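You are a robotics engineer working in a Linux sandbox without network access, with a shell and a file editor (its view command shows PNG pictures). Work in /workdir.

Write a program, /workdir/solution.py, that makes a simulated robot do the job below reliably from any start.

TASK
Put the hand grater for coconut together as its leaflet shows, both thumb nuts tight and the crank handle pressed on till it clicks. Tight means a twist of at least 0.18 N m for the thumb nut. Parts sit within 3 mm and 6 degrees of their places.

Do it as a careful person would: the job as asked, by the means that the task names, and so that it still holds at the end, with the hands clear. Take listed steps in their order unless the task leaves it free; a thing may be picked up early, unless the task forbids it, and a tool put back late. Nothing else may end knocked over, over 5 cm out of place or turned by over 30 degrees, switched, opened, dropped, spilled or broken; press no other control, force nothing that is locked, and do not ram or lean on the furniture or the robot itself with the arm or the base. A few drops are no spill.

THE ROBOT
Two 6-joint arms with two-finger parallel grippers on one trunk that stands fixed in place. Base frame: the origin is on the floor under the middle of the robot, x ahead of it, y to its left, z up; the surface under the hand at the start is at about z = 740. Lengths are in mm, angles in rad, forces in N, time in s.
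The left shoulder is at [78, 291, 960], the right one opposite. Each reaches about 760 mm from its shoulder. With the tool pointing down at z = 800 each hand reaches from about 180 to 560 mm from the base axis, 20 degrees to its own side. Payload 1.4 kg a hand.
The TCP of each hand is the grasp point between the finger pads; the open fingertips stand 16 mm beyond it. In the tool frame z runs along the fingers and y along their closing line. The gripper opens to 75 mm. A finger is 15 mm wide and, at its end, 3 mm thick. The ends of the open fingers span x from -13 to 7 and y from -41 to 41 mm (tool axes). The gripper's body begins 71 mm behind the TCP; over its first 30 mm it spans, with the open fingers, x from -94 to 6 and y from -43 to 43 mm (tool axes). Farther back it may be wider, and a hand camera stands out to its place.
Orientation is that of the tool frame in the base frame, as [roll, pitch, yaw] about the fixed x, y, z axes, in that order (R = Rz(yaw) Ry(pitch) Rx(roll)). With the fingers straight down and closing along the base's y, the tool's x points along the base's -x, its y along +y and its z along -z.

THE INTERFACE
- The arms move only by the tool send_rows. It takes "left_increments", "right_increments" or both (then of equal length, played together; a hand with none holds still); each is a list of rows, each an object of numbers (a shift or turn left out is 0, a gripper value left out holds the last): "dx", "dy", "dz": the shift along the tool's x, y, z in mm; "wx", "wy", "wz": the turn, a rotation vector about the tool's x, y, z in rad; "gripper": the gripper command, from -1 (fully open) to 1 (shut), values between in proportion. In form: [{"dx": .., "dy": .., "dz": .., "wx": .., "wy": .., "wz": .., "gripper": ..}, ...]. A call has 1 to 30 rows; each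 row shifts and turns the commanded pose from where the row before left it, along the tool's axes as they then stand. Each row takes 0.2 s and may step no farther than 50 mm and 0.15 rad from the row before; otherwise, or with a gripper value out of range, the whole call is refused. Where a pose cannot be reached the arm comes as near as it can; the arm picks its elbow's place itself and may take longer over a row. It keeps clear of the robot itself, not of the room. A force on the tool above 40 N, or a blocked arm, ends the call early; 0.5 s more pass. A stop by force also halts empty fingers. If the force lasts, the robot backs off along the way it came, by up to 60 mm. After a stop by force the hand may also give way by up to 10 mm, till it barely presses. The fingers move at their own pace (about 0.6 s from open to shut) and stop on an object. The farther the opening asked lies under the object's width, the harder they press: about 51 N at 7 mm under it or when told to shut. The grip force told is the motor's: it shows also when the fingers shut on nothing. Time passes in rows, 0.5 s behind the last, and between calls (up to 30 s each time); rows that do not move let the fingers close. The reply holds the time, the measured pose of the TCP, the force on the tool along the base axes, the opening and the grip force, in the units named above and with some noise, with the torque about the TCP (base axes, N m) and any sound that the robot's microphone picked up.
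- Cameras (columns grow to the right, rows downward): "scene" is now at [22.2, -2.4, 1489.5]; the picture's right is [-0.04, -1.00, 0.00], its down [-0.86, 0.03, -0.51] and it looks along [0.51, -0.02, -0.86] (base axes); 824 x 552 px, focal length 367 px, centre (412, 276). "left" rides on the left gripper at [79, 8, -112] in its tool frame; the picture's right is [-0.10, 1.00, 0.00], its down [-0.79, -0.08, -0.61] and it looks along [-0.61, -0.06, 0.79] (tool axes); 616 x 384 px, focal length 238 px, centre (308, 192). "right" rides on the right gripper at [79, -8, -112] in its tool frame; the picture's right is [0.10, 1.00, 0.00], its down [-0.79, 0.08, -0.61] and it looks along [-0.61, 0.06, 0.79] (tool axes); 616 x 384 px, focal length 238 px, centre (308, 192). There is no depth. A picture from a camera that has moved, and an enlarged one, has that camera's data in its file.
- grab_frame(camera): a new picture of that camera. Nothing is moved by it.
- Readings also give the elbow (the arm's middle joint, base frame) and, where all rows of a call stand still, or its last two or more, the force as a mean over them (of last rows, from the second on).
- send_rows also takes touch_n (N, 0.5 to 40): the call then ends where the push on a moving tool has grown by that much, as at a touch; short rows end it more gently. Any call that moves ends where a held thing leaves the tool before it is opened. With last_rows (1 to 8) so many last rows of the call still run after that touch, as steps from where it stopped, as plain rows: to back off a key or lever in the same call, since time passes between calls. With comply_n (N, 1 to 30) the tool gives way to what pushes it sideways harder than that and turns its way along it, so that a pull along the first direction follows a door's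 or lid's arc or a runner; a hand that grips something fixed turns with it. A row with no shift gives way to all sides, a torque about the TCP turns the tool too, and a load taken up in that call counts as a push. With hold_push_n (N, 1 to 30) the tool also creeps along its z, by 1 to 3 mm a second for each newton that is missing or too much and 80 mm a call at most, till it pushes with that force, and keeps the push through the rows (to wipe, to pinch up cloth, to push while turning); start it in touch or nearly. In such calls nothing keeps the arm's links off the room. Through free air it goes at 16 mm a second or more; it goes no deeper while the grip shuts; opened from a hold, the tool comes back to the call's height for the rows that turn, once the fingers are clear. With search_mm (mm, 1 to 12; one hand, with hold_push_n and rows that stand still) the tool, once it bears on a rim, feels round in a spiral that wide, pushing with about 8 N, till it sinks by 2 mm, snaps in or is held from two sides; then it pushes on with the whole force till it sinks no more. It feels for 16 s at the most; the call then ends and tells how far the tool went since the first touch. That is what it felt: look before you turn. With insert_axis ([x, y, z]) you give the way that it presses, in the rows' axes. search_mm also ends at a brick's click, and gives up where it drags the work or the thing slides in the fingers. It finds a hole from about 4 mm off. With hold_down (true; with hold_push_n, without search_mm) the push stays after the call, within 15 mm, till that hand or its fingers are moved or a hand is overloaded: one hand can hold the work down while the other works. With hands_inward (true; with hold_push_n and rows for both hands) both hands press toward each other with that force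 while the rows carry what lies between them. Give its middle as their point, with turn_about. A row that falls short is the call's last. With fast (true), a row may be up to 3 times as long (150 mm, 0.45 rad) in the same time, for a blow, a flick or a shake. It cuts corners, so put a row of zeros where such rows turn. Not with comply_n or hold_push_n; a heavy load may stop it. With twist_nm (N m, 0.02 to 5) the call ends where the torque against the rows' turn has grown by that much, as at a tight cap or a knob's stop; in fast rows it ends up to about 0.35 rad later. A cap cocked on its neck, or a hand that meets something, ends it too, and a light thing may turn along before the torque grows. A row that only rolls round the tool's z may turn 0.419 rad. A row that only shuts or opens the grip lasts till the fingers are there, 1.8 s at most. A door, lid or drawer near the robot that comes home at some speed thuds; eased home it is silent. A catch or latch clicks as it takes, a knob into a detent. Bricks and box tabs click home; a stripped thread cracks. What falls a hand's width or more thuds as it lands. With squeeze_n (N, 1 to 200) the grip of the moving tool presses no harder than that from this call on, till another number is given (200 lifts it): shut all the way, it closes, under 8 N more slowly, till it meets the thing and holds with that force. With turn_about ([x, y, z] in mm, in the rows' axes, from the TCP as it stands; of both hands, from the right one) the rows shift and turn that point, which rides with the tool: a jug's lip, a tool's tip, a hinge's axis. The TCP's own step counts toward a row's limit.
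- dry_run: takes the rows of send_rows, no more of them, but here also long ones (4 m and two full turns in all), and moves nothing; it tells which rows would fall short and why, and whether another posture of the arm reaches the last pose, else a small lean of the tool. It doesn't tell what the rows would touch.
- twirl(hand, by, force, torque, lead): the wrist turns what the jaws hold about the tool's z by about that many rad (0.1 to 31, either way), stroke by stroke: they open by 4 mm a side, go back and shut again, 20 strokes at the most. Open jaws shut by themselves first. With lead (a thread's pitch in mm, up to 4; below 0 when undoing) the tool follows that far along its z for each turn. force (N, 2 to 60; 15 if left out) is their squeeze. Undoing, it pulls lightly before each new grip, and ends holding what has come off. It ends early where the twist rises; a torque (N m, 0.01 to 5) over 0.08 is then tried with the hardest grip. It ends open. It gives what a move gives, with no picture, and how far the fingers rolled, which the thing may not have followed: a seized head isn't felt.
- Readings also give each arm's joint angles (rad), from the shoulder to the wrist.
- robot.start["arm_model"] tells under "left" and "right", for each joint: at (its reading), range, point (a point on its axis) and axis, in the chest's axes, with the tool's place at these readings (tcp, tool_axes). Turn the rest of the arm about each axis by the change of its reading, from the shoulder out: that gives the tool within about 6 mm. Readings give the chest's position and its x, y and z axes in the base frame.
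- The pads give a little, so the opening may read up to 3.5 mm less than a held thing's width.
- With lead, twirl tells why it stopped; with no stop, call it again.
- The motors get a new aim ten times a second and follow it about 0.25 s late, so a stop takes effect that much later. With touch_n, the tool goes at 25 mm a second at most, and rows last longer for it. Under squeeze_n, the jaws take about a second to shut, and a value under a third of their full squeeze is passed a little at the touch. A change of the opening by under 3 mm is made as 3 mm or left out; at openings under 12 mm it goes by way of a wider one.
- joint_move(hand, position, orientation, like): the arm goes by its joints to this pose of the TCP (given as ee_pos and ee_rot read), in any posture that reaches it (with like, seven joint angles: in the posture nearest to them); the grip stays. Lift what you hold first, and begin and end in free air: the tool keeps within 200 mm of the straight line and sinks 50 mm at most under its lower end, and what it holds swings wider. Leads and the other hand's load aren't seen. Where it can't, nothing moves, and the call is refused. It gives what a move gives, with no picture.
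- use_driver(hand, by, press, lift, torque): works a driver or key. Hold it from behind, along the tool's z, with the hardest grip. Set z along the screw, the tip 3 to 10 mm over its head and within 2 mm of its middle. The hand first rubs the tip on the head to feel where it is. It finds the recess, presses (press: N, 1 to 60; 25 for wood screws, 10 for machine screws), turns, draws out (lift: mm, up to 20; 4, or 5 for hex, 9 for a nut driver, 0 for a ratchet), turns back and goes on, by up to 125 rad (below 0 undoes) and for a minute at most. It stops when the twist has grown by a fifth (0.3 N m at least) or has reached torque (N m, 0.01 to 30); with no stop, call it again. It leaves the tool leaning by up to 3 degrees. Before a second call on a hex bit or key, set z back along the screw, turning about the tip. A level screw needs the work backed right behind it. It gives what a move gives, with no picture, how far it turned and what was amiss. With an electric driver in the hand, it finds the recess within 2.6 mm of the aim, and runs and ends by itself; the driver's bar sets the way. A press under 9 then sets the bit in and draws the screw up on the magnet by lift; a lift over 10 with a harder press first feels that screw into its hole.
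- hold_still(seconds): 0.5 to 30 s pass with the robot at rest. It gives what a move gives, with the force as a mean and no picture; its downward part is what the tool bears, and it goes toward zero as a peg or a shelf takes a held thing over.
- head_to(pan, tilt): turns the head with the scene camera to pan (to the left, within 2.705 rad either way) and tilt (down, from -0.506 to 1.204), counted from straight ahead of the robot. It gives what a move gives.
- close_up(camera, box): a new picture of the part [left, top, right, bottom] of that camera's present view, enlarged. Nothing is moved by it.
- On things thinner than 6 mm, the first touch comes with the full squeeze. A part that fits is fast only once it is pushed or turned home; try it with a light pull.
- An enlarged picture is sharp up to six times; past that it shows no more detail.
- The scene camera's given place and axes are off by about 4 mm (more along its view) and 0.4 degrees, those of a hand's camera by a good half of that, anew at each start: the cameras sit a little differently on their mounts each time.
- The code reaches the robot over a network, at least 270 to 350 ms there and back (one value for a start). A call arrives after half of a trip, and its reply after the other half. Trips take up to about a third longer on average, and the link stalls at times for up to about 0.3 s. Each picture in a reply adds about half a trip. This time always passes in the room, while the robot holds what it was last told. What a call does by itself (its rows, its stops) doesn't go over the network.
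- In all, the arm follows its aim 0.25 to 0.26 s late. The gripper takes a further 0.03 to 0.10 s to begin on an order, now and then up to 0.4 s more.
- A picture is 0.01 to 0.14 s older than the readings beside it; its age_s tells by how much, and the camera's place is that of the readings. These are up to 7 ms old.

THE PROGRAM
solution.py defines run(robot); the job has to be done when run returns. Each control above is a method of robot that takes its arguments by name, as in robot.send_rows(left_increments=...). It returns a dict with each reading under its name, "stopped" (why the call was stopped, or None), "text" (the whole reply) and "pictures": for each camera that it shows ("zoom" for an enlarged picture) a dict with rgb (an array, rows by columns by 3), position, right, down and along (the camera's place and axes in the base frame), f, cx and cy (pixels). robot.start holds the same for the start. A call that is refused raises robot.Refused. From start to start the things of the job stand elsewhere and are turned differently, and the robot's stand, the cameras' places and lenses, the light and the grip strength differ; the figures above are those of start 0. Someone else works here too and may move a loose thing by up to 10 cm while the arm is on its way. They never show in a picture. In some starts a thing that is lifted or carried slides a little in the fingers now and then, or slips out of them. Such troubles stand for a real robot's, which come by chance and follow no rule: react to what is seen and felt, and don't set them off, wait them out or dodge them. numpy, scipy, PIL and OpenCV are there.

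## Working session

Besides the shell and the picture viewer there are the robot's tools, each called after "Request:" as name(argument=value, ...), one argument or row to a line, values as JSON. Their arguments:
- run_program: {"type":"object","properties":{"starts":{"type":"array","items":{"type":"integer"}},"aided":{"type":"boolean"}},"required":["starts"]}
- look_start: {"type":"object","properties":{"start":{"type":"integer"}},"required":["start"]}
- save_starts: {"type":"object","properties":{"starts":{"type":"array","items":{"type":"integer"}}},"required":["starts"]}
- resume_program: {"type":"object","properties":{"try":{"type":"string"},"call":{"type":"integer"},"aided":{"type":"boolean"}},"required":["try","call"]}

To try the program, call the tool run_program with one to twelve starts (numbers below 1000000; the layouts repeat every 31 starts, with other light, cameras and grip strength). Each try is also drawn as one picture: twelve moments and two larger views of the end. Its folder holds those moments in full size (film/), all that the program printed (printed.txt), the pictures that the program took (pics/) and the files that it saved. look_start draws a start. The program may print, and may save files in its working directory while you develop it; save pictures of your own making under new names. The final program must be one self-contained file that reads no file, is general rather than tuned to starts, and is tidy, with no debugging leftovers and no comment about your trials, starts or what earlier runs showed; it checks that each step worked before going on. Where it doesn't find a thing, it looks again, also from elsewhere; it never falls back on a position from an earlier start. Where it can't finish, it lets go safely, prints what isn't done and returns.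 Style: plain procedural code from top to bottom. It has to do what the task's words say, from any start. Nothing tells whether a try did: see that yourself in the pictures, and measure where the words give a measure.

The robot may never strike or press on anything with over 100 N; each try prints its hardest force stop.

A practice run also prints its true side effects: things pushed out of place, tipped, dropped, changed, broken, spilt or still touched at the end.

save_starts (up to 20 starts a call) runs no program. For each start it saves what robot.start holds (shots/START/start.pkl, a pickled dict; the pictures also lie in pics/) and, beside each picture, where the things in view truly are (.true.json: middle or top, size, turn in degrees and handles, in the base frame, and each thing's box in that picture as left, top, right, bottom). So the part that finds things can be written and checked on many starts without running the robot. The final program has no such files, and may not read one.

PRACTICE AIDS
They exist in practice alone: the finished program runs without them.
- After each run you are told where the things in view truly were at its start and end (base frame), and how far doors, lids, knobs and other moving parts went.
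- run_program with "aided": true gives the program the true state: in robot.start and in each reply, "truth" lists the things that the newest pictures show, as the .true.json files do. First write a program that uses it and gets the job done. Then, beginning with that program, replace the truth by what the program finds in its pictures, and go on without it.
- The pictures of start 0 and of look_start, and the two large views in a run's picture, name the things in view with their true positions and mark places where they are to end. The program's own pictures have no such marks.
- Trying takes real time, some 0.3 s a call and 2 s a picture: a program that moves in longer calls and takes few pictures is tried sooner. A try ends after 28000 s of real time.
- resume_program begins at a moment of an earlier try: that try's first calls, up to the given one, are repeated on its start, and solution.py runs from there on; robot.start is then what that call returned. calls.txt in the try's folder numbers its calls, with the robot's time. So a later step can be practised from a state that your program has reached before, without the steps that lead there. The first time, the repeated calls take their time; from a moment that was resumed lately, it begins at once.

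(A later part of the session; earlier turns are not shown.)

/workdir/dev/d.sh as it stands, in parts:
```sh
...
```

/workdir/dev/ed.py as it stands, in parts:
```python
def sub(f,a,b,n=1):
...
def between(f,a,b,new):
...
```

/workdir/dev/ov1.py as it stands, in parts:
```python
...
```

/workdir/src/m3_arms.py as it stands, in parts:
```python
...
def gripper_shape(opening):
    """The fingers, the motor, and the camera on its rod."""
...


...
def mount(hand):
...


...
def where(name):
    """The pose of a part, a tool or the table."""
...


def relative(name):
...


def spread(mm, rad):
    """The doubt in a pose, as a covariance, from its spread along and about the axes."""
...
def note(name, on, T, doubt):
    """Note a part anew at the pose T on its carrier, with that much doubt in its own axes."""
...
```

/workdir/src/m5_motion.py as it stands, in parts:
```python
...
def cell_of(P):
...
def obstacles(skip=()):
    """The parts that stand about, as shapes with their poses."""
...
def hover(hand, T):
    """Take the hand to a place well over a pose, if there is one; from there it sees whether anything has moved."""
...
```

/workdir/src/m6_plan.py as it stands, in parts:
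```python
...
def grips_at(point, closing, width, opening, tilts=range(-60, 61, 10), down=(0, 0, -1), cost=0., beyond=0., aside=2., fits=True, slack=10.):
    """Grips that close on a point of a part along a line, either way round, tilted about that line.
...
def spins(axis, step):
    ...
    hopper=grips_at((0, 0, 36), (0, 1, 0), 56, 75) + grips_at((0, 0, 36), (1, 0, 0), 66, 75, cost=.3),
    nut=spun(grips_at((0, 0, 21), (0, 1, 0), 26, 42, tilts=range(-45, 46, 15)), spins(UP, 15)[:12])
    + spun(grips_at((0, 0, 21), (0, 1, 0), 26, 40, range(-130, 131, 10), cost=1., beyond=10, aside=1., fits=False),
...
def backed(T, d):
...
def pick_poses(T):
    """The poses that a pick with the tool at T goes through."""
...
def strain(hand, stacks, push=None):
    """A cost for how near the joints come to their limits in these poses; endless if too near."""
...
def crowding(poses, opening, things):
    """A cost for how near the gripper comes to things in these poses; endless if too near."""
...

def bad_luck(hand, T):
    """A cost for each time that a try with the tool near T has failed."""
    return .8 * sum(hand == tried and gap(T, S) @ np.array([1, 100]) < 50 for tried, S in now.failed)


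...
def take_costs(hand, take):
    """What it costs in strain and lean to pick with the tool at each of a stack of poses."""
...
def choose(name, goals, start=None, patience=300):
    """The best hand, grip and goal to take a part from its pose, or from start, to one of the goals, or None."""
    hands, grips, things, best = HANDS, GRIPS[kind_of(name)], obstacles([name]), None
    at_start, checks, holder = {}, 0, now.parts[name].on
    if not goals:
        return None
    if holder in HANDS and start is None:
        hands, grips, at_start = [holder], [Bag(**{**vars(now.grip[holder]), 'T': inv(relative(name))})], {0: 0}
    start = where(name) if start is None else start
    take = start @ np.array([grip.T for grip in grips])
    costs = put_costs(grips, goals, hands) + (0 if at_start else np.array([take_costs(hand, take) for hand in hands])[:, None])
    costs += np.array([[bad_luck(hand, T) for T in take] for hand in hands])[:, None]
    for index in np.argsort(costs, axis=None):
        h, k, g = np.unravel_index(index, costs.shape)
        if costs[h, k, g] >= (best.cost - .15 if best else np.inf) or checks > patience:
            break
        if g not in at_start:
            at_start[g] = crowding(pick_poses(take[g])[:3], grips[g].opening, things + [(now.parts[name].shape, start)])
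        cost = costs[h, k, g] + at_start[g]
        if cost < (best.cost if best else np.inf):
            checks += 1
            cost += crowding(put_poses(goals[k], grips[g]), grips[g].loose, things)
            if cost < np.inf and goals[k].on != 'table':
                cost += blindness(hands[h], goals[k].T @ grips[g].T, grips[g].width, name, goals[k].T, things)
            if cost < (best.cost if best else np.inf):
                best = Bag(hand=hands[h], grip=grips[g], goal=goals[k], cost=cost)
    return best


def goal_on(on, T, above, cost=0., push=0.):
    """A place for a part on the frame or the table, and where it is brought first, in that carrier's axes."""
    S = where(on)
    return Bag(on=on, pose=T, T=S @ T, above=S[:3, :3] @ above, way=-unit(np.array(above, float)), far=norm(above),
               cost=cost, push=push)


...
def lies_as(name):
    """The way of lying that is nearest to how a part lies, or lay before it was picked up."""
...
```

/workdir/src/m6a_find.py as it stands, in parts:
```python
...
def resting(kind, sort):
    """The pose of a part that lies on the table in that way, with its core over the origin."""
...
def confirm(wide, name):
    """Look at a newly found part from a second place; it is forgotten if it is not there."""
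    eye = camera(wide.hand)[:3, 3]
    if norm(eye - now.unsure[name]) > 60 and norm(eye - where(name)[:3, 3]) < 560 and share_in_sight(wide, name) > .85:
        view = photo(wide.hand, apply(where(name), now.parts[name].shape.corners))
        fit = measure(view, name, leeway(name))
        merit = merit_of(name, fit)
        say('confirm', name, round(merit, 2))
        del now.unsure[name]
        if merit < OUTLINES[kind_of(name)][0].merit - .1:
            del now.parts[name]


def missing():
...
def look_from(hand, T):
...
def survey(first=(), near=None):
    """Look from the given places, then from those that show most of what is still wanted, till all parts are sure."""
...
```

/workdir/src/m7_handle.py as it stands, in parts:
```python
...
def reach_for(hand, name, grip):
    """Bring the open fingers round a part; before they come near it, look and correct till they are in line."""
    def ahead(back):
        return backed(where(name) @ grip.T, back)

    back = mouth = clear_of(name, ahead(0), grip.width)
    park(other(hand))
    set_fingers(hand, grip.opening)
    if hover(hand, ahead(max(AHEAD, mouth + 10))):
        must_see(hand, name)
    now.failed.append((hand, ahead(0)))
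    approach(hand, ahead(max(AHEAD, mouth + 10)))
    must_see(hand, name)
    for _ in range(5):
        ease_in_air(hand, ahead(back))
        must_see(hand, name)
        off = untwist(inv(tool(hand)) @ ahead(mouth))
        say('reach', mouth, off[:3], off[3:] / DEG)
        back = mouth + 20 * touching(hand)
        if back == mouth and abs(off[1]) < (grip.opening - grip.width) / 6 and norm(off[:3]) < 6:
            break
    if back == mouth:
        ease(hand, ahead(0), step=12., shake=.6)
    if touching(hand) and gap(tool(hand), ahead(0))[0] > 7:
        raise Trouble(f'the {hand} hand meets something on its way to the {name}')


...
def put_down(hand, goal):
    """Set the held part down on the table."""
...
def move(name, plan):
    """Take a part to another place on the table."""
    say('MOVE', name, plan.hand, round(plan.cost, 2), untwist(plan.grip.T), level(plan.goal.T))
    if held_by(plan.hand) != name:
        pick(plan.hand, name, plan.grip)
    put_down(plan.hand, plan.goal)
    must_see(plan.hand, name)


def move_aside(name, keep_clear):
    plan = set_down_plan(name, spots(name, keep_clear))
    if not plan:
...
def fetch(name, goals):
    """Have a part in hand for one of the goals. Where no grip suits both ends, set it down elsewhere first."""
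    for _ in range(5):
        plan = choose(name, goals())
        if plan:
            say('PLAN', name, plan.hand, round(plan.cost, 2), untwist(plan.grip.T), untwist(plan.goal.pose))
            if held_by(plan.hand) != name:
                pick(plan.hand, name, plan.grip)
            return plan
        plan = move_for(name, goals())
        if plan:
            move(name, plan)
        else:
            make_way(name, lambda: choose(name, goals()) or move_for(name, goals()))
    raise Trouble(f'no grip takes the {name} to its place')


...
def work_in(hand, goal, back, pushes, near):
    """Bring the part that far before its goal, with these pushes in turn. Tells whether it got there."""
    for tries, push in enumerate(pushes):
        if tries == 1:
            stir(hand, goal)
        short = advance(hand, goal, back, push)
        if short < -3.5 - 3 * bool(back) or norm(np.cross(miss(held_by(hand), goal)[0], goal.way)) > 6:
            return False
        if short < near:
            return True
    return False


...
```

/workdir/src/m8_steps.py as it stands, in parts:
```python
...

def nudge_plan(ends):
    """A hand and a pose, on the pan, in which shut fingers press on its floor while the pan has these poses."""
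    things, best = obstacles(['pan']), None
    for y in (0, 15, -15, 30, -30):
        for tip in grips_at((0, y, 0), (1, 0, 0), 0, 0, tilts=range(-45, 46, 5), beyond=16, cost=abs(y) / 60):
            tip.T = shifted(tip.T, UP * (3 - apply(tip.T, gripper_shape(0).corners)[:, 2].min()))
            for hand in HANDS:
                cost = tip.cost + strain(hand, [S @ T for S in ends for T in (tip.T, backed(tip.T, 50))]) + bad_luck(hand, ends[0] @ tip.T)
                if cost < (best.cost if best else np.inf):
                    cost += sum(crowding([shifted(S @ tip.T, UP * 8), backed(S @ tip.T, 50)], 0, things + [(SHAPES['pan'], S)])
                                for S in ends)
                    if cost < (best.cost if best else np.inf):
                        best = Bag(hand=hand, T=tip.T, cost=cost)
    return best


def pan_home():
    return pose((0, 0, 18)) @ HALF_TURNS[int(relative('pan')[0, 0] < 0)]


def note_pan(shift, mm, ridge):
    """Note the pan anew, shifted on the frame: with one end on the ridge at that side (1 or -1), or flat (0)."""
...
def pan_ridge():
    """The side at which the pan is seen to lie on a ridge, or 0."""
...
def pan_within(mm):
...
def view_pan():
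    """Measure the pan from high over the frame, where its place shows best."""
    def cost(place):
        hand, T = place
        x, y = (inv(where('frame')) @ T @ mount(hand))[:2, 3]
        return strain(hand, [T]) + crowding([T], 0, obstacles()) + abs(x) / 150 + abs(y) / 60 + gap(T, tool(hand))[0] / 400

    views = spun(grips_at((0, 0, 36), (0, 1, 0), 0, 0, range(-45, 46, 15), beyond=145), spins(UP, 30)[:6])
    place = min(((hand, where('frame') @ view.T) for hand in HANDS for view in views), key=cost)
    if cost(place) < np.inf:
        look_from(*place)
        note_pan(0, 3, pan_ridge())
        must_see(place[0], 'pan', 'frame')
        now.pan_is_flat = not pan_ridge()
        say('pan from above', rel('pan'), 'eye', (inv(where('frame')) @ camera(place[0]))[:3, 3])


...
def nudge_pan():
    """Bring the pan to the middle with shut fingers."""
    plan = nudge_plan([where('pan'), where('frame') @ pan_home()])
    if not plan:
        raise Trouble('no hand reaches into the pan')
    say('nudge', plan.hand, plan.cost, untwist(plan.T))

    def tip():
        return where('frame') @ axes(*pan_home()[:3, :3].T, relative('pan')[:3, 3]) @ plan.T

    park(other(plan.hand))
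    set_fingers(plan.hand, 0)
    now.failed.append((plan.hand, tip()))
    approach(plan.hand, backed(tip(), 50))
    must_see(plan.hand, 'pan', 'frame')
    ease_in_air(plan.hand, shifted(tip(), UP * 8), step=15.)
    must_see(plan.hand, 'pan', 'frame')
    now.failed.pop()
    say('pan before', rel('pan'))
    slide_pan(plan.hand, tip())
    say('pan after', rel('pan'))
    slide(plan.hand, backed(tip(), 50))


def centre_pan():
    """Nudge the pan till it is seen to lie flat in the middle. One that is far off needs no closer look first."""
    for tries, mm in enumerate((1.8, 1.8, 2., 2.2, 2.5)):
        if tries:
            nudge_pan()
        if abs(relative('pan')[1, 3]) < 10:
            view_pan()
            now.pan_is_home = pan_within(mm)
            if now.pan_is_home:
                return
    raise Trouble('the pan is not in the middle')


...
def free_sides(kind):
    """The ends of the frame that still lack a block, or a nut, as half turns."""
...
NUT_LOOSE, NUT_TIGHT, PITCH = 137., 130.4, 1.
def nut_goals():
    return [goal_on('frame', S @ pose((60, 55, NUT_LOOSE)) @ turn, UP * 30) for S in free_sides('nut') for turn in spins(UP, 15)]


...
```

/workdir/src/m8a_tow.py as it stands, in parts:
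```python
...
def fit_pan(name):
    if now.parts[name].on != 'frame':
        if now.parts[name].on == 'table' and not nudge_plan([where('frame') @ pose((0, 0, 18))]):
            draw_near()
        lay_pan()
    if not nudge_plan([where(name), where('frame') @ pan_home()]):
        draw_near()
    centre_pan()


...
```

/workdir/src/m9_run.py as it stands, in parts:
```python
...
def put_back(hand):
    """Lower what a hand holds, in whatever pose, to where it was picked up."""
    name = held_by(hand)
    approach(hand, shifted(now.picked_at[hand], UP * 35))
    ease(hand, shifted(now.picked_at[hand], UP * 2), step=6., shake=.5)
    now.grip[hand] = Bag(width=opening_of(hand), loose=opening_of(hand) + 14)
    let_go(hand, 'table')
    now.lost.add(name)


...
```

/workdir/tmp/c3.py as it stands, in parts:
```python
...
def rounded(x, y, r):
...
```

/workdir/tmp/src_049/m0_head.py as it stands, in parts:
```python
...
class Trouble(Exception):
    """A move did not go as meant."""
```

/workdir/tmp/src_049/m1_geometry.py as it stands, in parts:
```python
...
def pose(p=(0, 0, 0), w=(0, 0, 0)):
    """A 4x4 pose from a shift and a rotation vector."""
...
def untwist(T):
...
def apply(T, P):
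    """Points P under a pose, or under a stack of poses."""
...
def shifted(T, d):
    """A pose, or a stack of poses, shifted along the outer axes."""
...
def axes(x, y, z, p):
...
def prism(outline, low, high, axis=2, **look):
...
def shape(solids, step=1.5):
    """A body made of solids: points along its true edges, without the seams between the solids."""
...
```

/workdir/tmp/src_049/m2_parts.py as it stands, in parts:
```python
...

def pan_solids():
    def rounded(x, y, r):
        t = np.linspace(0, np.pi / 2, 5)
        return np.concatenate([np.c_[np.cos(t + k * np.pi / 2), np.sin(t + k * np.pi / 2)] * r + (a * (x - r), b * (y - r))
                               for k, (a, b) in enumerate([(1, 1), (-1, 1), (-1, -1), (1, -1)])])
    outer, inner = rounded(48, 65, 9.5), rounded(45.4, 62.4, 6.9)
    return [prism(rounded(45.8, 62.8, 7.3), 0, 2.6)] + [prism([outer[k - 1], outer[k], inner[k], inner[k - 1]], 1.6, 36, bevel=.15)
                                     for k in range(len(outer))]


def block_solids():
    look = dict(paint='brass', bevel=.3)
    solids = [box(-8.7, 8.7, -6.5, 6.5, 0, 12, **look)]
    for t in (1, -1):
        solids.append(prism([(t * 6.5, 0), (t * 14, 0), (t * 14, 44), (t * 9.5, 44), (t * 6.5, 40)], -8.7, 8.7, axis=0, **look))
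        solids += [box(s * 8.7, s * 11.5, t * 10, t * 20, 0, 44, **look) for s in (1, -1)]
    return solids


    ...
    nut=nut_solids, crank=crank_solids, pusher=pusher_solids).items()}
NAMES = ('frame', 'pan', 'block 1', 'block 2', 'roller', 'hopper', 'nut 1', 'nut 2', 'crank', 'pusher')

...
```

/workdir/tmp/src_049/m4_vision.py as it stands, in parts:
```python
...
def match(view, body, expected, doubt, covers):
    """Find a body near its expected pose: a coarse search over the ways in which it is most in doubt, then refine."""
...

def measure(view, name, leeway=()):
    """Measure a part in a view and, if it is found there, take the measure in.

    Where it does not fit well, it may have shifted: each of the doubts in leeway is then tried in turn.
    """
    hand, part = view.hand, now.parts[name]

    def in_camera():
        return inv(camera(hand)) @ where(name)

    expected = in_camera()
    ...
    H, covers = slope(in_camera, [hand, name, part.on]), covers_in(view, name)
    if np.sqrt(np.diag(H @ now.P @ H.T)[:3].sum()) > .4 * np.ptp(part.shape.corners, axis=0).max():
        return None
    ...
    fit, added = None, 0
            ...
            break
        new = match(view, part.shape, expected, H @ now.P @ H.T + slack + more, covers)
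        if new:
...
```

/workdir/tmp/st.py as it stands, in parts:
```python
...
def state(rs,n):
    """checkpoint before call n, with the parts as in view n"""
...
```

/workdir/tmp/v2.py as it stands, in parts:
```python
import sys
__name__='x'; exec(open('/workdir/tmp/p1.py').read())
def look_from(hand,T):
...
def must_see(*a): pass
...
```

View /workdir/tmp/a.png

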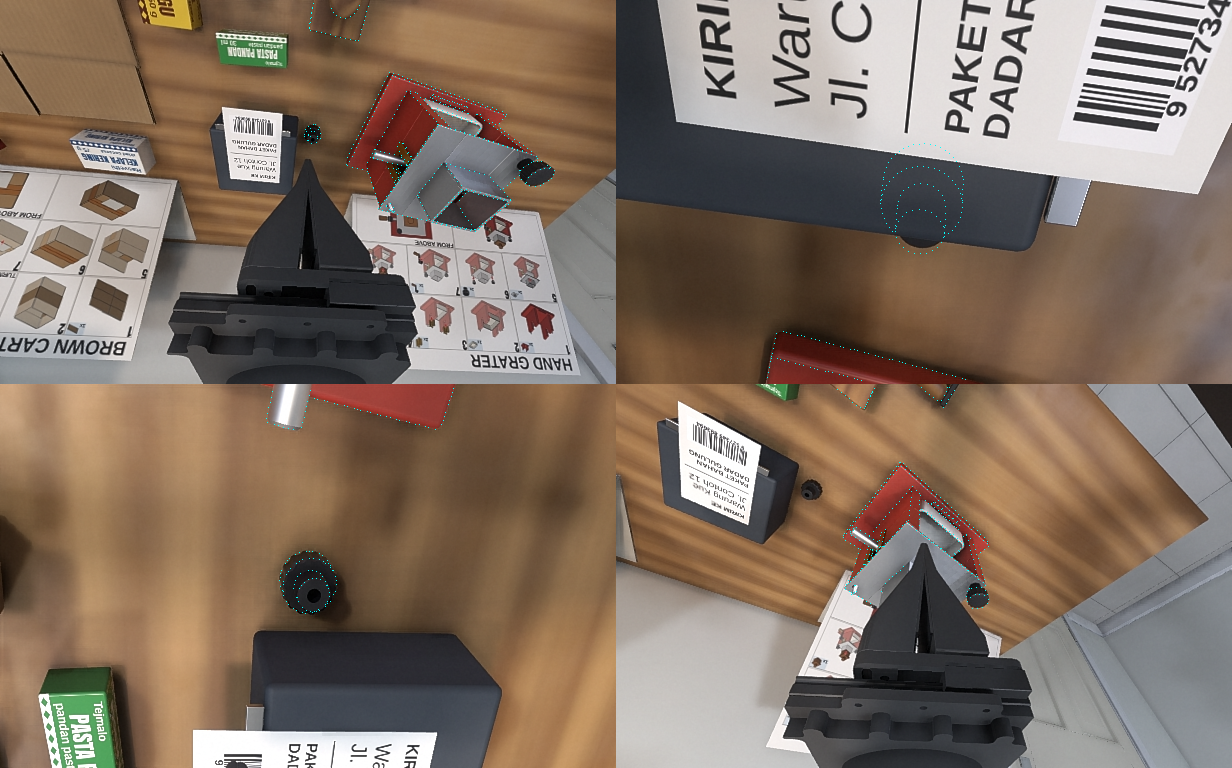

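```bash
cd /workdir; dev/d.sh 50.79 326 100 "." | cut -c1-200 | grep -v "rows\|hold_still" | head -44; python dev/ov1.py 50.79 377,383 1.0; ls runs/050_start79/ov | tail -12 | tr '\n' ' '
```

```text
[326|578] TROUBLE nut 1 the right arm stopped: stopped in row 17 (right hand): the held thing left the tool; the commanded pose is now the measured one 
[329|582] look right () ok=True f=238 1.7s corr 2.3mm 0.74deg fra 55/82/22/1.6 hop 71/84/99/3.4 cra 81/80/78/2.7
[330|582] sighting nut 1 0.35 [147.5 -64.5 -1.57] [0. 90. 0.]
[331|582] sighting nut 1 0 [147.16 29.89 -1.83] [0. 90. 0.]
[331|582] view right missing ['nut 1'] unsure []
[333|587] look right () ok=True f=238 1.3s corr 0.8mm 0.17deg fra 145/80/94/0.3 hop 287/81/92/2.0 rol 27/69/85/0.6 pus 56/78/100/0.6 cra 63/74/100/0.8 blo1 40/66/22/0.4! nut2 30/83/83/0.8
[334|587] sighting nut 1 0.0 [417.5 -222.5 0.] [0. 0. 0.]
[335|587] sighting nut 1 0.72 [415. -220. 3.14] [0. 180. 0.]
[335|587] view right missing [] unsure ['nut 1']
[337|596] look right () ok=True f=238 1.4s corr 1.9mm 0.13deg fra 21/81/100/0.2 pus 112/77/100/1.4 cra 81/81/100/1.1 nut2 22/81/95/0.4 nut1 38/82/100/0.2
[338|596] confirm nut 1 0.72
[338|596] view right missing [] unsure []
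[338|596] MOVE pusher right 1.05 [1.73 1. 73. 3.03 0.81 0.] [280. 0. -1.75]
[341|631] look right ('pusher',) ok=True f=721 1.1s corr 1.4mm 0.32deg fra 45/75/100/0.8 pus 227/76/100/0.7 nut1 93/78/100/1.1
[343|633] look right ('pusher',) ok=True f=627 1.1s corr 0.4mm 0.10deg fra 38/76/100/0.3 pus 246/69/100/0.9 nut1 87/77/95/0.5
[345|636] look right ('pusher',) ok=True f=611 1.6s corr 1.0mm 0.19deg fra 44/69/100/0.9 pus 264/71/100/1.2 nut1 91/75/95/0.9
[345|636] reach 36 [-2.07 -0.31 -0.04] [0.17 -0.1 0.48]
[350|644] look right ('pusher',) ok=True f=552 1.8s corr 0.3mm 0.05deg fra 17/78/100/0.3 pus 229/70/98/0.8 nut1 68/75/100/0.5
[353|655] look right ('pusher',) ok=True f=550 1.3s corr 0.8mm 0.19deg pus 229/66/94/0.9
[355|658] look right ('pusher',) ok=True f=550 1.3s corr 0.0mm 0.01deg pus 226/68/95/0.7
[357|662] look right ('pusher',) ok=True f=550 1.3s corr 0.0mm 0.00deg pus 231/68/96/0.5
[361|666] look right ('pusher',) ok=True f=610 1.0s corr 2.0mm 0.49deg pus 263/73/95/1.1
[361|666] MOVE nut 1 right 2.56 [-3.04 -1.75 -7.56 -0.09 0.34 0.52] [387.22 -250.73 -2.44]
[364|682] look right ('nut 1',) ok=True f=724 1.2s corr 2.7mm 0.32deg fra 252/83/100/1.0 rol 39/69/54/1.4 nut1 72/79/100/1.0
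[366|684] look right ('nut 1',) ok=True f=721 1.3s corr 1.7mm 0.20deg fra 142/77/100/0.8 nut1 72/80/100/1.1
[368|687] look right ('nut 1',) ok=True f=721 1.1s corr 1.2mm 0.19deg fra 130/78/100/0.6 nut1 73/81/100/1.1
[368|687] reach 20 [-1.06 -1.01 -1.04] [-0.07 -0.25 0.04]
[373|694] look right ('nut 1',) ok=True f=720 1.5s corr 0.3mm 0.05deg fra 146/74/100/0.3 nut1 40/73/100/0.4
[375|699] look right ('nut 1',) ok=True f=724 2.0s corr 2.1mm 0.43deg fra 209/71/86/1.0 rol 29/83/48/0.8 blo1 189/75/97/1.0 nut1 39/74/97/1.0
[377|703] look right ('nut 1',) ok=True f=721 1.5s corr 1.2mm 0.28deg fra 175/73/88/1.7 blo1 85/75/98/1.2 nut1 41/73/95/0.4
[379|707] look right ('nut 1',) ok=True f=721 1.6s corr 0.9mm 0.20deg fra 217/70/88/1.2 blo1 68/70/97/1.1 nut2 14/83/79/1.2 nut1 43/75/100/0.2
[383|711] look right ('nut 1',) ok=True f=721 1.2s corr 0.6mm 0.26deg fra 289/67/86/0.5 blo1 50/71/98/0.9 nut1 76/62/89/3.3
[383|711] TROUBLE nut 1 no grip takes the nut 1 to its place 
[383|711] TROUBLE nut 1 no grip takes the nut 1 to its place 
[383|711] TROUBLE nut 1 no grip takes the nut 1 to its place 
[383|711] TROUBLE nut 1 no grip takes the nut 1 to its place 
[383|711] TROUBLE nut 1 no grip takes the nut 1 to its place 
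[383|711] TROUBLE nut 1 no grip takes the nut 1 to its place 
[383|711] TROUBLE nut 1 no grip takes the nut 1 to its place 
[383|711] GIVE UP Traceback (most recent call last):
 File "/workdir/src/m9_run.py", line 132, in run
 persist(step, name)
 ~~~~~~~^^^^^^^^^^^^
 File "<string>", line 3, in persist
0368.jpg 0368.pkl 0373.jpg 0373.pkl 0375.jpg 0375.pkl 0377.jpg 0377.pkl 0379.jpg 0379.pkl 0383.jpg 0383.pkl 
```

```bash
cd /workdir; python dev/ov1.py 50.79 368,373,379,383 1.0; cat > tmp/t79.py <<'E'
exec(open('/workdir/tmp/st.py').read())
import time
v=state('50.79',383)
np.set_printoptions(precision=2,suppress=True)
for n in now.parts: print(n, now.parts[n].on, untwist(where(n)))
T=where('nut 1'); print('axis',T[:3,2], 'lies', lies_as('nut 1').rest/DEG)
grips=GRIPS['nut']; take=T@np.array([g.T for g in grips]); things=obstacles(['nut 1'])
for hand in HANDS:
    c=take_costs(hand,take)
    ok=[(k,round(c[k],1),round(crowding(pick_poses(take[k])[:3],grips[k].opening,things+[(SHAPES['nut'],T)]),1)) for k in np.argsort(c) if c[k]<np.inf]
    print(hand,len(ok),[o for o in ok if o[2]<np.inf][:40])
E
python tmp/t79.py 2>&1 | cut -c1-900
```

```text
frame table [456.02 -69.76 740.36  -0.     0.     1.43]
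pan frame [456.4  -70.31 757.74   0.    -0.    -1.7 ]
roller frame [456.07 -69.61 839.93  -0.    -0.    -1.71]
crank table [ 206.18 -195.69  753.19    1.21   -1.13   -1.18]
block 1 frame [ 447.6  -129.54  822.33    0.     -0.     -1.71]
block 2 frame [464.17 -10.55 821.82  -0.01   0.     1.43]
nut 2 table [ 300.44 -301.15  739.97   -0.     -0.     -0.  ]
pusher table [281.01   2.08 740.    -0.    -0.    -1.76]
hopper frame [454.92 -69.2  868.47   0.01  -0.01   1.44]
nut 1 table [ 379.18 -253.39  762.68   -0.68    1.86    0.46]
axis [ 0.71  0.6  -0.37] lies [ 0. 90.  0.]
left 1 []
right 39 [(np.int64(384), np.float64(0.1), np.float64(0.6)), (np.int64(168), np.float64(0.1), np.float64(0.4)), (np.int64(276), np.float64(0.1), np.float64(0.8)), (np.int64(222), np.float64(0.1), np.float64(0.8)), (np.int64(383), np.float64(0.1), np.float64(0.5)), (np.int64(398), np.float64(0.2), np.float64(0.5)), (np.int64(461), np.float64(0.2), np.float64(0.6)), (np.int64(397), np.float64(0.2), np.float64(0.5)), (np.int64(460), np.float64(0.3), np.float64(0.5)), (np.int64(447), np.float64(0.7), np.float64(0.5)), (np.int64(446), np.float64(1.3), np.float64(0.5))]
```

View /workdir/tmp/a.png

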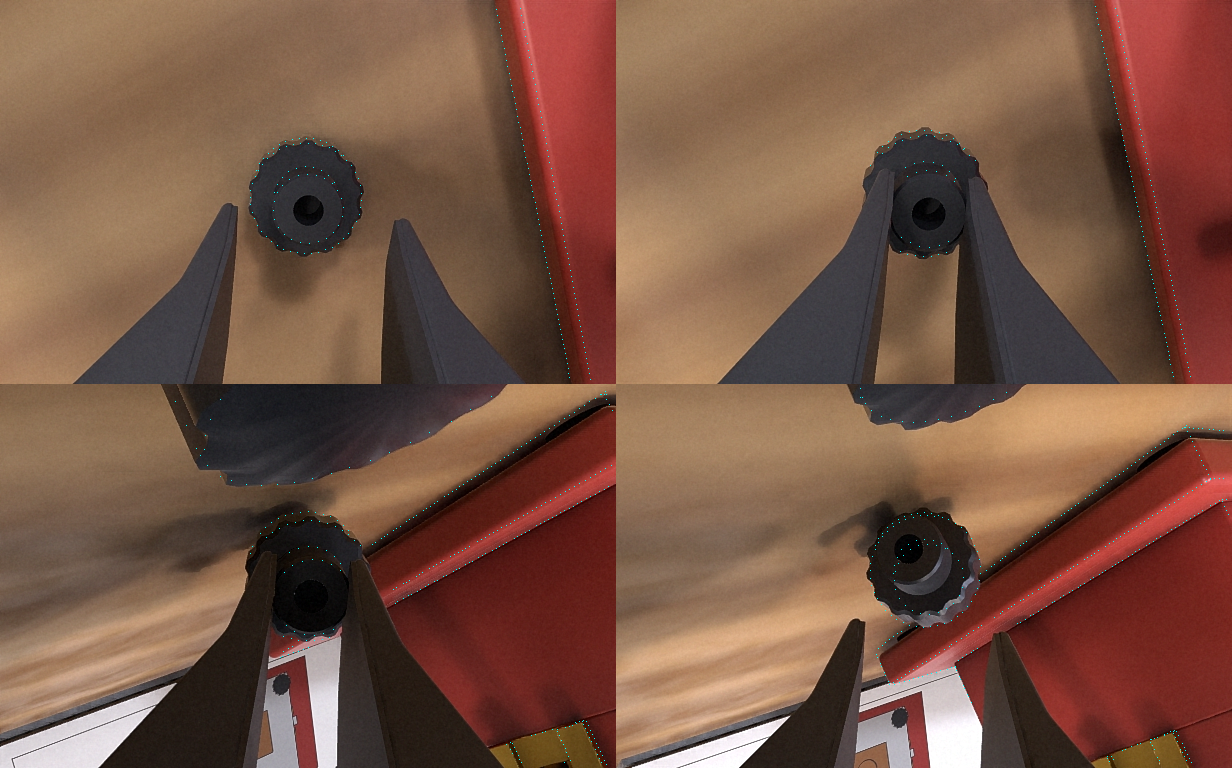

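```bash
cd /workdir; cat tmp/c3.py; cat dev/ed.py; grep -n "def note" -A14 src/m3_arms.py; grep -n "def begin" -A22 src/m3_arms.py; cat tmp/p1.py | head -90
```

```text
exec(open('/workdir/dev/dims.py').read())
import re
def rounded(x, y, r):
    t = np.linspace(0, np.pi / 2, 5)
    return np.concatenate([np.c_[np.cos(t + k * np.pi / 2), np.sin(t + k * np.pi / 2)] * r + (a * (x - r), b * (y - r)) for k, (a, b) in enumerate([(1, 1), (-1, 1), (-1, -1), (1, -1)])])
SOL=shape([prism(rounded(48,65,9.5),1.6,36,bevel=.15)])
for run in sorted(glob.glob('runs/050_start*')):
    prev=None;seen=None
    for l in open(run+'/dbg.txt'):
        m=re.match(r'\[(\d+)\|\d+\] pan after \[(.*?)\]',l)
        if m: prev=m[2].split()[:2]; seen=None
        if ' TOW ' in l: prev=None; seen=None
        m=re.match(r'\[(\d+)\|\d+\] pan from above \[(.*?)\]',l)
        if m and not seen:
            seen=1
            v=load_view(f'{run}/ov/{int(m[1]):04d}.pkl'); F=v.parts['frame'][1]; P=v.parts['pan'][1]
            R=inv(F)@P; R0=axes(*R[:3,:3].T,(0,0,18)); res=[]
            for body,lum in ((SOL,1),(SOL,.3),(SHAPES['pan'],.3)):
                w=Bag(**vars(v)); w.image=v.image*np.float32((lum,1,1)); w.edges=None
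                f=match(w,body,inv(v.C)@F@R0,spread((2.5,2.5,.1),(.001,.001,.02)),covers(v,'pan'))
                res.append(f"{(inv(F)@v.C@f.T)[:2,3]} q{f.quality:.2f} p{f.painted:.2f} n{len(f.points.u)}")
            print(run[-2:],m[1],'low',prev,'top',m[2].split()[:2],'|',*res)
def sub(f,a,b,n=1):
    f=f if '/' in f else [x for x in __import__('glob').glob('/workdir/src/*.py') if x.split('/')[-1].startswith(f+'_')][0]
    s=open(f).read(); assert s.count(a)>=1,(f,a); assert n==0 or s.count(a)==1,('many',f,a); open(f,'w').write(s.replace(a,b))
def between(f,a,b,new):
    f=f if '/' in f else [x for x in __import__('glob').glob('/workdir/src/*.py') if x.split('/')[-1].startswith(f+'_')][0]
    s=open(f).read(); i=s.index(a); j=s.index(b,i) if b else len(s); open(f,'w').write(s[:i]+new+s[j:])
170:def note(name, on, T, doubt):
171-    """Note a part anew at the pose T on its carrier, with that much doubt in its own axes."""
172-    now.parts[name] = Bag(on=on, pose=T, shape=SHAPES[kind_of(name)])
173-    k = SLOT[name]
174-    now.x[k] = now.P[k] = now.P[:, k] = 0
175-    now.P[k, k] = doubt
176-
177-
178-def doubt_more(name, doubt):
179-    now.P[SLOT[name], SLOT[name]] += doubt
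180-
181-
182-def slope(pose_now, names):
183-    """How a pose changes, in its own axes, with the filter's numbers for these hands and parts."""
184-    H, back = np.zeros((6, len(now.x))), inv(pose_now())
76:def begin(robot):
77-    start = robot.start
78-    now.robot, now.reply, now.heard = robot, start, ''
79-    now.parts, now.unsure, now.lost = {}, {}, set()
80-    now.pan_is_flat = now.pan_is_home = False
81-    now.daring = now.lenience = 0.
82-    now.grip, now.picked_at, now.bare_sag, now.way_back, now.failed = {}, {}, {}, {}, []
83-    now.ground = np.full(CELLS, TABLE)
84-    now.x = np.zeros(SLOT[NAMES[-1]].stop)
85-    now.P = np.zeros((len(now.x), len(now.x)))
86-    now.read = {hand: read_pose(start, hand) for hand in HANDS}
87-    now.mount = {hand: inv(now.read[hand]) @ camera_pose(start['pictures'][hand]) for hand in HANDS}
88-    now.lens = {name: Bag(f=p['f'], centre=np.array([p['cx'], p['cy']]), size=np.array(p['rgb'].shape[1::-1]))
89-                for name, p in start['pictures'].items()}
90-    now.seen_at = {hand: read_joints(hand) for hand in HANDS}
91-    now.order, now.sag = dict(now.seen_at), {hand: Bag(by=np.zeros(6), at=np.zeros(6)) for hand in HANDS}
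92-    for hand in HANDS:
93-        now.P[SLOT[hand], SLOT[hand]] = np.diag(np.r_[[2.5 * DEG] * 6, PASSING, [25] * 3, [DEG] * 3, [2] * 3, [.3 * DEG] * 3] ** 2)
94-        H = slope(lambda: tool(hand), [hand])
95-        absorb(H, np.diag([1 / 12 ** 2] * 3 + [0] * 3), np.zeros(6))
96-
97-
98-def read_joints(hand):
"""python tmp/p1.py K,K | RUN.START,... [map]: virtual planner from truth layouts or from a run's first checkpoint"""
import sys,glob
exec(open('/workdir/dev/sv.py').read())
exec(open('/workdir/tmp/mapdraw.py').read())
def say(*a): pass
LOG=[]; IMS=[]
def move(name,plan): note(name,'table',plan.goal.T,spread(.1,.001)); LOG.append(f'({name[:3]} {plan.hand[0]}{plan.cost:.0f})')
def tow(hand,grip,shift,force):
    a=farthest_stud(0); now.parts['frame'].pose=shifted(now.parts['frame'].pose,shift); LOG.append(f'TOW {hand[0]}{np.arccos(-grip.T[2,2])/DEG:.0f} {shift[0]:.0f},{shift[1]:.0f} {a:.0f}>{farthest_stud(0):.0f}')
def pick(hand,name,grip): pass
def virtual(name,goals):
    try: p=fetch(name,goals)
    except Trouble as e: LOG.append(name[:2]+' FAIL'); return
    note(name,'frame',inv(where('frame'))@p.goal.T,spread(.1,.001)); LOG.append(f'{name[:2]} {p.hand[0]}{p.cost:.1f}'+(f'/{np.arccos(-p.grip.T[2,2])/DEG:.0f}' if name[:2] in('nu','ho') else '')+(f'/p{abs(np.arcsin(p.goal.pose[2,1]))/DEG:.0f}' if name=='pan' else '')); return p
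def seat(name,goals,*a): virtual(name,goals)
def lay_pan(): virtual('pan',pan_goals)
def centre_pan():
    p=nudge_plan([where('pan'), where('frame') @ pan_home()]); LOG.append('n'+(f'{p.hand[0]}{p.cost:.1f}' if p else 'FAIL')); note('pan','frame',pan_home(),spread(.1,.001)); now.pan_is_home=True
exec(open('/workdir/tmp/m1.py').read().split("exec(open('/workdir/dev/dims.py').read())")[1].split('def ortho')[0])
exec(open('/workdir/dev/dims.py').read().split('import glob')[1].split('def covers')[0])
def load(k):
    if '.' in k: map_table(views_of(k))
    else: setup(int(k))
def whole():
    try:
        for n,step in STEPS[1:]:
            if 'nut' in n:
                if virtual(n,nut_goals):
                    p=stroke_plan(n) or make_way(n,lambda:stroke_plan(n)) or stroke_plan(n); LOG.append(f'[{p.hand[0]}{np.arccos(-p.grip.T[2,2])/DEG:.0f}/{p.first-p.last}]' if p else '[FAIL]')
            elif n=='crank':
                if pusher_in_way(crank_side()): move_aside('pusher', crank_zone(crank_side()))
                virtual(n,crank_goals)
            else: step(n)
            if n=='roller':
                LOG.append(f'<{farthest_stud(0):.0f}>')
                if 'map' in sys.argv: IMS.append(draw_map('tmp/a.png'))
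    except Trouble as e: LOG.append('FAIL '+str(e))
if __name__=='__main__':
  for k in sys.argv[1].split(','):
    t0=time.time(); LOG.clear(); load(k)
    if 'map' in sys.argv: IMS.append(draw_map('tmp/a.png'))
    whole()
    print(k,*LOG,'%.0fs'%(time.time()-t0),flush=True)
  if IMS: cv2.imwrite('tmp/a.png',np.vstack([np.hstack(IMS[i:i+2]) for i in range(0,len(IMS),2)]))
```

```bash
cd /workdir; cp -r src tmp/src_050; cat > tmp/e1.py <<'E'
import sys; sys.path.insert(0,'dev')
from ed import *
# pan outline
between('m2','def pan_solids():','def block_solids','''def rounded(x, y, r):
    t = np.linspace(0, np.pi / 2, 5)
    return np.concatenate([np.c_[np.cos(t + k * np.pi / 2), np.sin(t + k * np.pi / 2)] * r + (a * (x - r), b * (y - r))
                           for k, (a, b) in enumerate([(1, 1), (-1, 1), (-1, -1), (1, -1)])])


def pan_solids():
    outer, inner = rounded(48, 65, 9.5), rounded(45.4, 62.4, 6.9)
    walls = [prism([outer[k - 1], outer[k], inner[k], inner[k - 1]], 1.6, 36, bevel=.15) for k in range(len(outer))]
    return [prism(rounded(45.8, 62.8, 7.3), 0, 2.6)] + walls


''')
sub('m2',"NAMES = (","PAN_OUTLINE = shape([prism(rounded(48, 65, 9.5), 1.6, 36, bevel=.15)])\nNAMES = (")
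sub('m4','''def measure(view, name, leeway=()):
    """Measure a part in a view and, if it is found there, take the measure in.
''','''def measure(view, name, leeway=(), body=None):
    """Measure a part in a view, by its own shape or by the given one, and take the measure in if it is found there.
''')
sub('m4',"new = match(view, part.shape, expected,","new = match(view, body or part.shape, expected,")
between('m8','def nudge_plan(ends):','def pan_home','''def nudge_plan(place=(0, 0, 18)):
    """A hand and a pose, from the pan's middle, in which shut fingers press on its floor all the way home from that place."""
    things, best = obstacles(['pan']), None
    ends = [where('frame') @ pose(p) for p in ((0, *place[1:]), (0, 0, 18))]
    for y in (0, 15, -15, 30, -30):
        for tip in grips_at((0, y, 0), (1, 0, 0), 0, 0, tilts=range(-45, 46, 5), beyond=16, cost=abs(y) / 60):
            tip.T = shifted(tip.T, UP * (3 - apply(tip.T, gripper_shape(0).corners)[:, 2].min()))
            for hand in HANDS:
                cost = tip.cost + strain(hand, [S @ T for S in ends for T in (tip.T, backed(tip.T, 50))])
                cost += bad_luck(hand, ends[0] @ tip.T)
                if cost < (best.cost if best else np.inf):
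                    cost += sum(crowding([shifted(S @ tip.T, UP * 8), backed(S @ tip.T, 50)], 0, things + [(SHAPES['pan'], S)])
                                for S in ends)
                    if cost < (best.cost if best else np.inf):
                        best = Bag(hand=hand, T=tip.T, cost=cost)
    return best


''')
sub('m8','''    """Measure the pan from high over the frame, where its place shows best."""
''','''    """Measure the pan from high over the frame, where its outline on the red shows its place best."""
''')
sub('m8','''        look_from(*place)
        note_pan(0, 3, pan_ridge())
        must_see(place[0], 'pan', 'frame')
        now.pan_is_flat = not pan_ridge()
''','''        ridge, doubt = pan_ridge(), 3
        look_from(*place)
        note_pan(0, doubt, ridge)
        must_see(place[0], 'pan', 'frame')
        by_colour = Bag(**{**vars(now.view), 'image': now.view.image * np.float32((.3, 1, 1)), 'edges': None})
        note_pan(0, doubt, pan_ridge())
        measure(by_colour, 'pan', body=PAN_OUTLINE)
        now.pan_is_flat = not pan_ridge()
'''.replace("        ridge, doubt = pan_ridge(), 3\n","").replace("note_pan(0, doubt, ridge)","note_pan(0, 3, pan_ridge())").replace("doubt, pan","3, pan"))
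sub('m8','''    plan = nudge_plan([where('pan'), where('frame') @ pan_home()])
    if not plan:
        raise''','''    plan = nudge_plan(relative('pan')[:3, 3])
    if not plan:
        now.daring = min(now.daring + .25, 1)
        raise''')
sub('m8',"return where('frame') @ axes(*pan_home()[:3, :3].T, relative('pan')[:3, 3]) @ plan.T","return where('frame') @ pose(relative('pan')[:3, 3] * (.5, 1, 1)) @ plan.T")
sub('m8',"now.pan_is_home = pan_within(mm)","now.pan_is_home = pan_within(mm + now.daring)")
sub('m8a',"not nudge_plan([where('frame') @ pose((0, 0, 18))])","not nudge_plan()")
sub('m8a',"not nudge_plan([where(name), where('frame') @ pan_home()])","not nudge_plan(relative(name)[:3, 3])")
sub('/workdir/tmp/p1.py',"nudge_plan([where('pan'), where('frame') @ pan_home()])","nudge_plan(relative('pan')[:3,3])")
# nuts
sub('m6',"26, 42, tilts=range(-45, 46, 15)), spins(UP, 15)[:12])","26, 42, tilts=range(-30, 46, 15)), spins(UP, 15)[:12])")
sub('m6','''def goal_on(on, T, above, cost=0., push=0.):
    """A place for a part on the frame or the table, and where it is brought first, in that carrier's axes."""''','''def goal_on(on, T, above, cost=0., push=0., play=6.):
    """A place for a part on the frame or the table, and where it is brought first, in that carrier's axes.

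    A part that is seen farther than play to one side has missed the fit.
    """''')
sub('m6',"cost=cost, push=push)","cost=cost, push=push, play=play)")
sub('m7',"goal.way)) > 6:","goal.way)) > goal.play:")
sub('m8',"""    return [goal_on('frame', S @ pose((60, 55, NUT_LOOSE)) @ turn, UP * 30) for S in free_sides('nut') for turn in spins(UP, 15)]""",
"""    return [goal_on('frame', S @ pose((60, 55, NUT_LOOSE)) @ turn, UP * 30, play=3.8)
            for S in free_sides('nut') for turn in spins(UP, 15)]""")
# sight over clutter
sub('m6','''def bad_luck(hand, T):''','''def behind_clutter(hand, T):
    """A cost for other things on the table that may hide from the camera what the tool is to take at T."""
    P = np.linspace(T[:3, 3], (backed(T, AHEAD) @ mount(hand))[:3, 3], 12)[2:]
    return float((P[:, 2] < now.ground[cell_of(P)]).any())


def bad_luck(hand, T):''')
sub('m6','''things + [(now.parts[name].shape, start)])
''','''things + [(now.parts[name].shape, start)])
            at_start[g] += behind_clutter(hands[h], take[g])
''')
sub('m7','''    if hover(hand, ahead(max(AHEAD, mouth + 10))):
        must_see(hand, name)
    now.failed.append((hand, ahead(0)))
''','''    now.failed.append((hand, ahead(0)))
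    if hover(hand, ahead(max(AHEAD, mouth + 10))):
        must_see(hand, name)
''')
# tipped on release
sub('m7','''    put_down(plan.hand, plan.goal)
    must_see(plan.hand, name)
''','''    put_down(plan.hand, plan.goal)
    if rot(lies_as(name).rest)[2] @ plan.goal.T[2, :3] < .98:
        search_anew(name)
    else:
        must_see(plan.hand, name)
''')
sub('m7','''    """Take a part to another place on the table."""''','''    """Take a part to another place on the table. One that is let go leaning tips over there."""''')
open('/workdir/src/m6a_find.py','a').write('''

def search_anew(name):
    """Forget how a part lies and search for it, first round its last place."""
    near = where(name)[:3, 3]
    del now.parts[name]
    survey(near=near)
''')
sub('m9','''    del now.parts[name]
    survey(near=near)
''','''    search_anew(name)
''')
sub('m7','''    raise Trouble(f'no grip takes the {name} to its place')''','''    now.lost.add(name)
    raise Trouble(f'no grip takes the {name} to its place')''')
E
python tmp/e1.py && tail -12 src/m6a_find.py && sed -n '/def view_pan/,/^def slide_pan/p' src/m8_steps.py
(python tmp/p1.py 0,1,2,3,4,5,6,7,8,9 > tmp/pa.txt 2>&1 &  python tmp/p1.py 10,11,12,13,14,15,16,17,18,19 > tmp/pb.txt 2>&1; wait); cat tmp/pa.txt tmp/pb.txt | cut -c1-260
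```

```text
        look_from(hand, T)
        views.append(search(hand, tipped=near is not None or len(views) > 14))
        seen += seen_well(hand, T, CELL_MIDDLES)
        say('view', hand, 'missing', missing(), 'unsure', list(now.unsure))
    return views


def search_anew(name):
    """Forget how a part lies and search for it, first round its last place."""
    near = where(name)[:3, 3]
    del now.parts[name]
    survey(near=near)
def view_pan():
    """Measure the pan from high over the frame, where its outline on the red shows its place best."""
    def cost(place):
        hand, T = place
        x, y = (inv(where('frame')) @ T @ mount(hand))[:2, 3]
        return strain(hand, [T]) + crowding([T], 0, obstacles()) + abs(x) / 150 + abs(y) / 60 + gap(T, tool(hand))[0] / 400

    views = spun(grips_at((0, 0, 36), (0, 1, 0), 0, 0, range(-45, 46, 15), beyond=145), spins(UP, 30)[:6])
    place = min(((hand, where('frame') @ view.T) for hand in HANDS for view in views), key=cost)
    if cost(place) < np.inf:
        look_from(*place)
        note_pan(0, 3, pan_ridge())
        must_see(place[0], 'pan', 'frame')
        by_colour = Bag(**{**vars(now.view), 'image': now.view.image * np.float32((.3, 1, 1)), 'edges': None})
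        note_pan(0, 3, pan_ridge())
        measure(by_colour, 'pan', body=PAN_OUTLINE)
        now.pan_is_flat = not pan_ridge()
        say('pan from above', rel('pan'), 'eye', (inv(where('frame')) @ camera(place[0]))[:3, 3])


def slide_pan(hand, tip, force=3.5):
0 pa l1.5/p15 nr0.7 (rol r2) (pus l1) TOW r50 -105,-15 571>469 nr0.5 bl l0.5 bl r1.1 ro r1.4 <469> ho l0.9/30 nu r1.0/15 [r10/140] nu r1.5/30 [r10/140] cr r1.7 pu l1.4 8s
1 pa l1.6/p15 nl0.7 (blo l1) bl l0.6 (blo r2) bl r0.9 (rol r2) TOW l60 -105,-15 572>474 nl1.4 ro r2.3 <474> ho l0.4/20 nu r1.2/15 [l30/150] nu r1.2/15 [r10/130] (cra r2) cr r1.2 pu r1.3 15s
2 pa l1.6/p0 nl1.3 (blo l1) (rol r2) (nut r1) TOW l50 -120,15 590>474 nl0.5 bl l0.3 bl l0.5 ro r1.4 <474> ho l1.1/20 nu r0.8/0 [l10/140] (nut r3) nu l1.4/30 [l10/140] cr l1.2 pu r1.5 16s
3 pa r1.3/p0 nr0.8 bl r1.3 (blo r2) bl r2.0 (rol l2) (nut r1) TOW r60 -120,15 590>476 nr1.3 ro r1.6 <476> ho l2.9/50 nu r1.0/0 [r10/140] nu r1.4/30 [r10/130] cr r1.6 pu r1.2 14s
4 pa r2.1/p15 nr0.6 (rol r2) TOW r50 -75,0 546>471 nr0.5 bl r0.6 bl r0.3 ro r1.2 <471> ho r0.9/30 nu r0.7/0 [r30/140] nu r1.1/15 [r10/150] cr r1.0 pu r1.0 7s
5 pa l1.2/p8 nl0.8 (rol r2) (nut r1) TOW l50 -105,0 569>475 nl0.5 bl l0.4 (blo l2) bl l0.8 ro r1.3 <475> ho l1.2/20 nu l0.7/0 [l30/150] nu r1.1/15 [r10/120] cr r1.0 pu r1.6 12s
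6 pa l2.1/p15 nl0.7 (blo l1) bl l0.8 (blo l2) bl l1.4 (rol r2) TOW l60 -150,-15 619>491 nl1.4 ro r2.5 <491> ho l0.5/10 nu r1.4/30 [l20/110] nu r1.4/30 [l30/150] (pus r1) cr r1.3 pu r1.3 11s
7 (pan l1) (pan r1) (blo l1) (rol l2) (hop r4) (nut r1) TOW r50 -195,15 678>488 pa r1.3/p15 nl0.4 bl l0.3 bl l0.7 ro l2.4 <488> ho r1.7/40 nu l1.2/0 [l30/150] nu l2.0/30 [l20/100] cr r2.1 pu r2.9 46s
8 pa l4.1/p15 nl1.0 bl l1.2 bl r1.7 (rol r2) (nut r1) TOW r60 -150,0 621>487 nl1.3 ro r2.4 <487> ho l1.2/30 nu r1.2/15 [l30/150] nu r1.4/30 [r40/85] (pus r1) cr r1.0 pu r1.3 13s
9 pa l1.2/p8 nr0.5 bl r1.0 bl r0.9 (nut r2) ro r2.4 <497> ho l2.6/40 nu r1.2/15 [l30/140] nu r1.4/30 [r40/75] (cra r3) cr r1.3 pu r1.3 5s
10 pa l1.4/p15 nl0.5 (blo l1) bl l0.3 bl l0.7 ro l2.3 <507> ho l0.3/10 nu l0.8/0 [l30/150] nu l1.6/30 [l30/80] (pus l1) cr l1.3 pu l1.0 9s
11 pa l1.3/p8 nl0.7 bl l1.0 bl r1.6 (rol r2) (cra l2) TOW l60 -150,-45 622>470 nl1.3 ro r1.2 <470> ho l1.0/20 nu r1.3/0 [r10/130] nu r1.1/15 [l30/150] cr l1.7 pu r1.5 12s
12 pa l1.5/p8 nl0.6 bl l0.7 bl l2.0 (rol l2) TOW l60 -105,0 570>466 nl1.3 ro l1.1 <466> ho l2.0/40 nu l1.6/30 [l10/125] (nut l2) nu l1.0/0 [l10/150] cr l1.0 pu l1.1 12s
13 pa l3.8/p15 nr0.8 bl r1.0 bl l1.1 (rol r2) TOW r60 -120,0 581>472 nr1.3 ro r2.2 <472> ho l1.0/30 nu r1.2/15 [l30/150] nu r1.2/15 [r10/130] cr r1.1 pu r1.3 9s
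14 pa l1.4/p15 nl0.5 bl l2.0 bl l2.3 ro l1.2 <496> ho l0.5/0 nu l0.7/0 [l30/150] nu l1.6/15 [r70/70] cr l1.4 pu l1.5 4s
15 pa l1.3/p8 nl0.8 (blo l1) bl l0.9 (blo l2) bl r1.7 (rol l2) (nut r2) TOW r30 -180,0 623>471 nl1.3 ro l1.0 <471> ho l0.5/10 nu r1.2/15 [r10/125] nu r1.2/15 [l30/150] (cra l3) cr r1.2 pu r1.3 19s
16 pa l1.1/p8 nl0.5 (rol l3) TOW l50 -60,0 523>466 nl0.4 bl l1.6 bl l1.8 ro l1.2 <466> ho l0.3/0 nu l0.7/0 [l30/150] nu l1.5/30 [l10/150] cr l1.6 pu l1.0 7s
17 pa l2.0/p15 nr0.5 bl r1.2 (blo l3) bl l0.8 ro r3.1 <470> ho l1.5/30 nu r1.0/0 [l30/150] nu r1.2/0 [r40/85] (pus r1) (cra r3) cr r1.2 pu r1.5 8s
18 pa l1.3/p15 nl0.5 (rol l4) bl l0.5 bl l0.5 ro l4.0 <528> (hop l4) ho l1.6/20 nu l0.7/0 [l30/150] nu l1.5/30 [l30/65] cr l1.5 pu l1.3 20s
19 pa r1.3/p0 nr0.7 bl r0.8 bl r1.7 (rol r2) TOW r60 -90,0 559>473 nr1.3 ro r1.2 <473> ho l1.8/40 nu r1.0/0 [r10/140] nu r1.3/15 [r10/130] cr r1.0 pu r1.2 7s
```

```bash
cd /workdir; cat > tmp/t79.py <<'E'
exec(open('/workdir/tmp/st.py').read())
import time
np.set_printoptions(precision=2,suppress=True)
def move(name,plan): note(name,'table',plan.goal.T,spread(.1,.001)); print(f'   move {name} {plan.hand} {plan.cost:.1f}', lies_as(name).rest/DEG, plan.goal.T[:3,3])
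def pick(*a): pass
def virt(name,goals):
    t=time.time()
    try: fetch(name,goals)
    except Trouble as e: print('FAIL',e)
    print('   %.0fs'%(time.time()-t))
v=state('50.71',352); virt('nut 2',nut_goals)
for k in (1,2):
    v=state('50.79',383); T=where('nut 1'); sort=OUTLINES['nut'][k]
    note('nut 1','table',shifted(pose(w=UP*np.arctan2(T[1,2],T[0,2]))@resting('nut',sort),(387,-250,0)),spread(.5,.005)); virt('nut 1',nut_goals)
v=state('50.77',295); print(relative('pan')[:3,3]); p=nudge_plan(relative('pan')[:3,3]); print(p and (p.hand,p.cost))
v=state('50.71',452); virt('nut 2',nut_goals)
E
python tmp/t79.py 2>&1 | cut -c1-200
```

```text
Traceback (most recent call last):
  File "/workdir/tmp/t79.py", line 11, in <module>
    v=state('50.71',352); virt('nut 2',nut_goals)
  File "<string>", line 7, in state
  File "<string>", line 5, in load_view
FileNotFoundError: [Errno 2] No such file or directory: '/workdir/runs/050_start71/ov/0352.pkl'
```

```bash
cd /workdir; ls runs/050_start71/ov | grep pkl | awk -F. '$1>340 && $1<360' | tr '\n' ' '; sed -i "s/state('50.71',352)/state('50.71',355)/" tmp/t79.py;  python tmp/t79.py 2>&1 | cut -c1-200
```

```text
0345.pkl 0349.pkl 0356.pkl 0358.pkl Traceback (most recent call last):
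  File "/workdir/tmp/t79.py", line 11, in <module>
    v=state('50.71',355); virt('nut 2',nut_goals)
  File "<string>", line 7, in state
  File "<string>", line 5, in load_view
FileNotFoundError: [Errno 2] No such file or directory: '/workdir/runs/050_start71/ov/0355.pkl'
```

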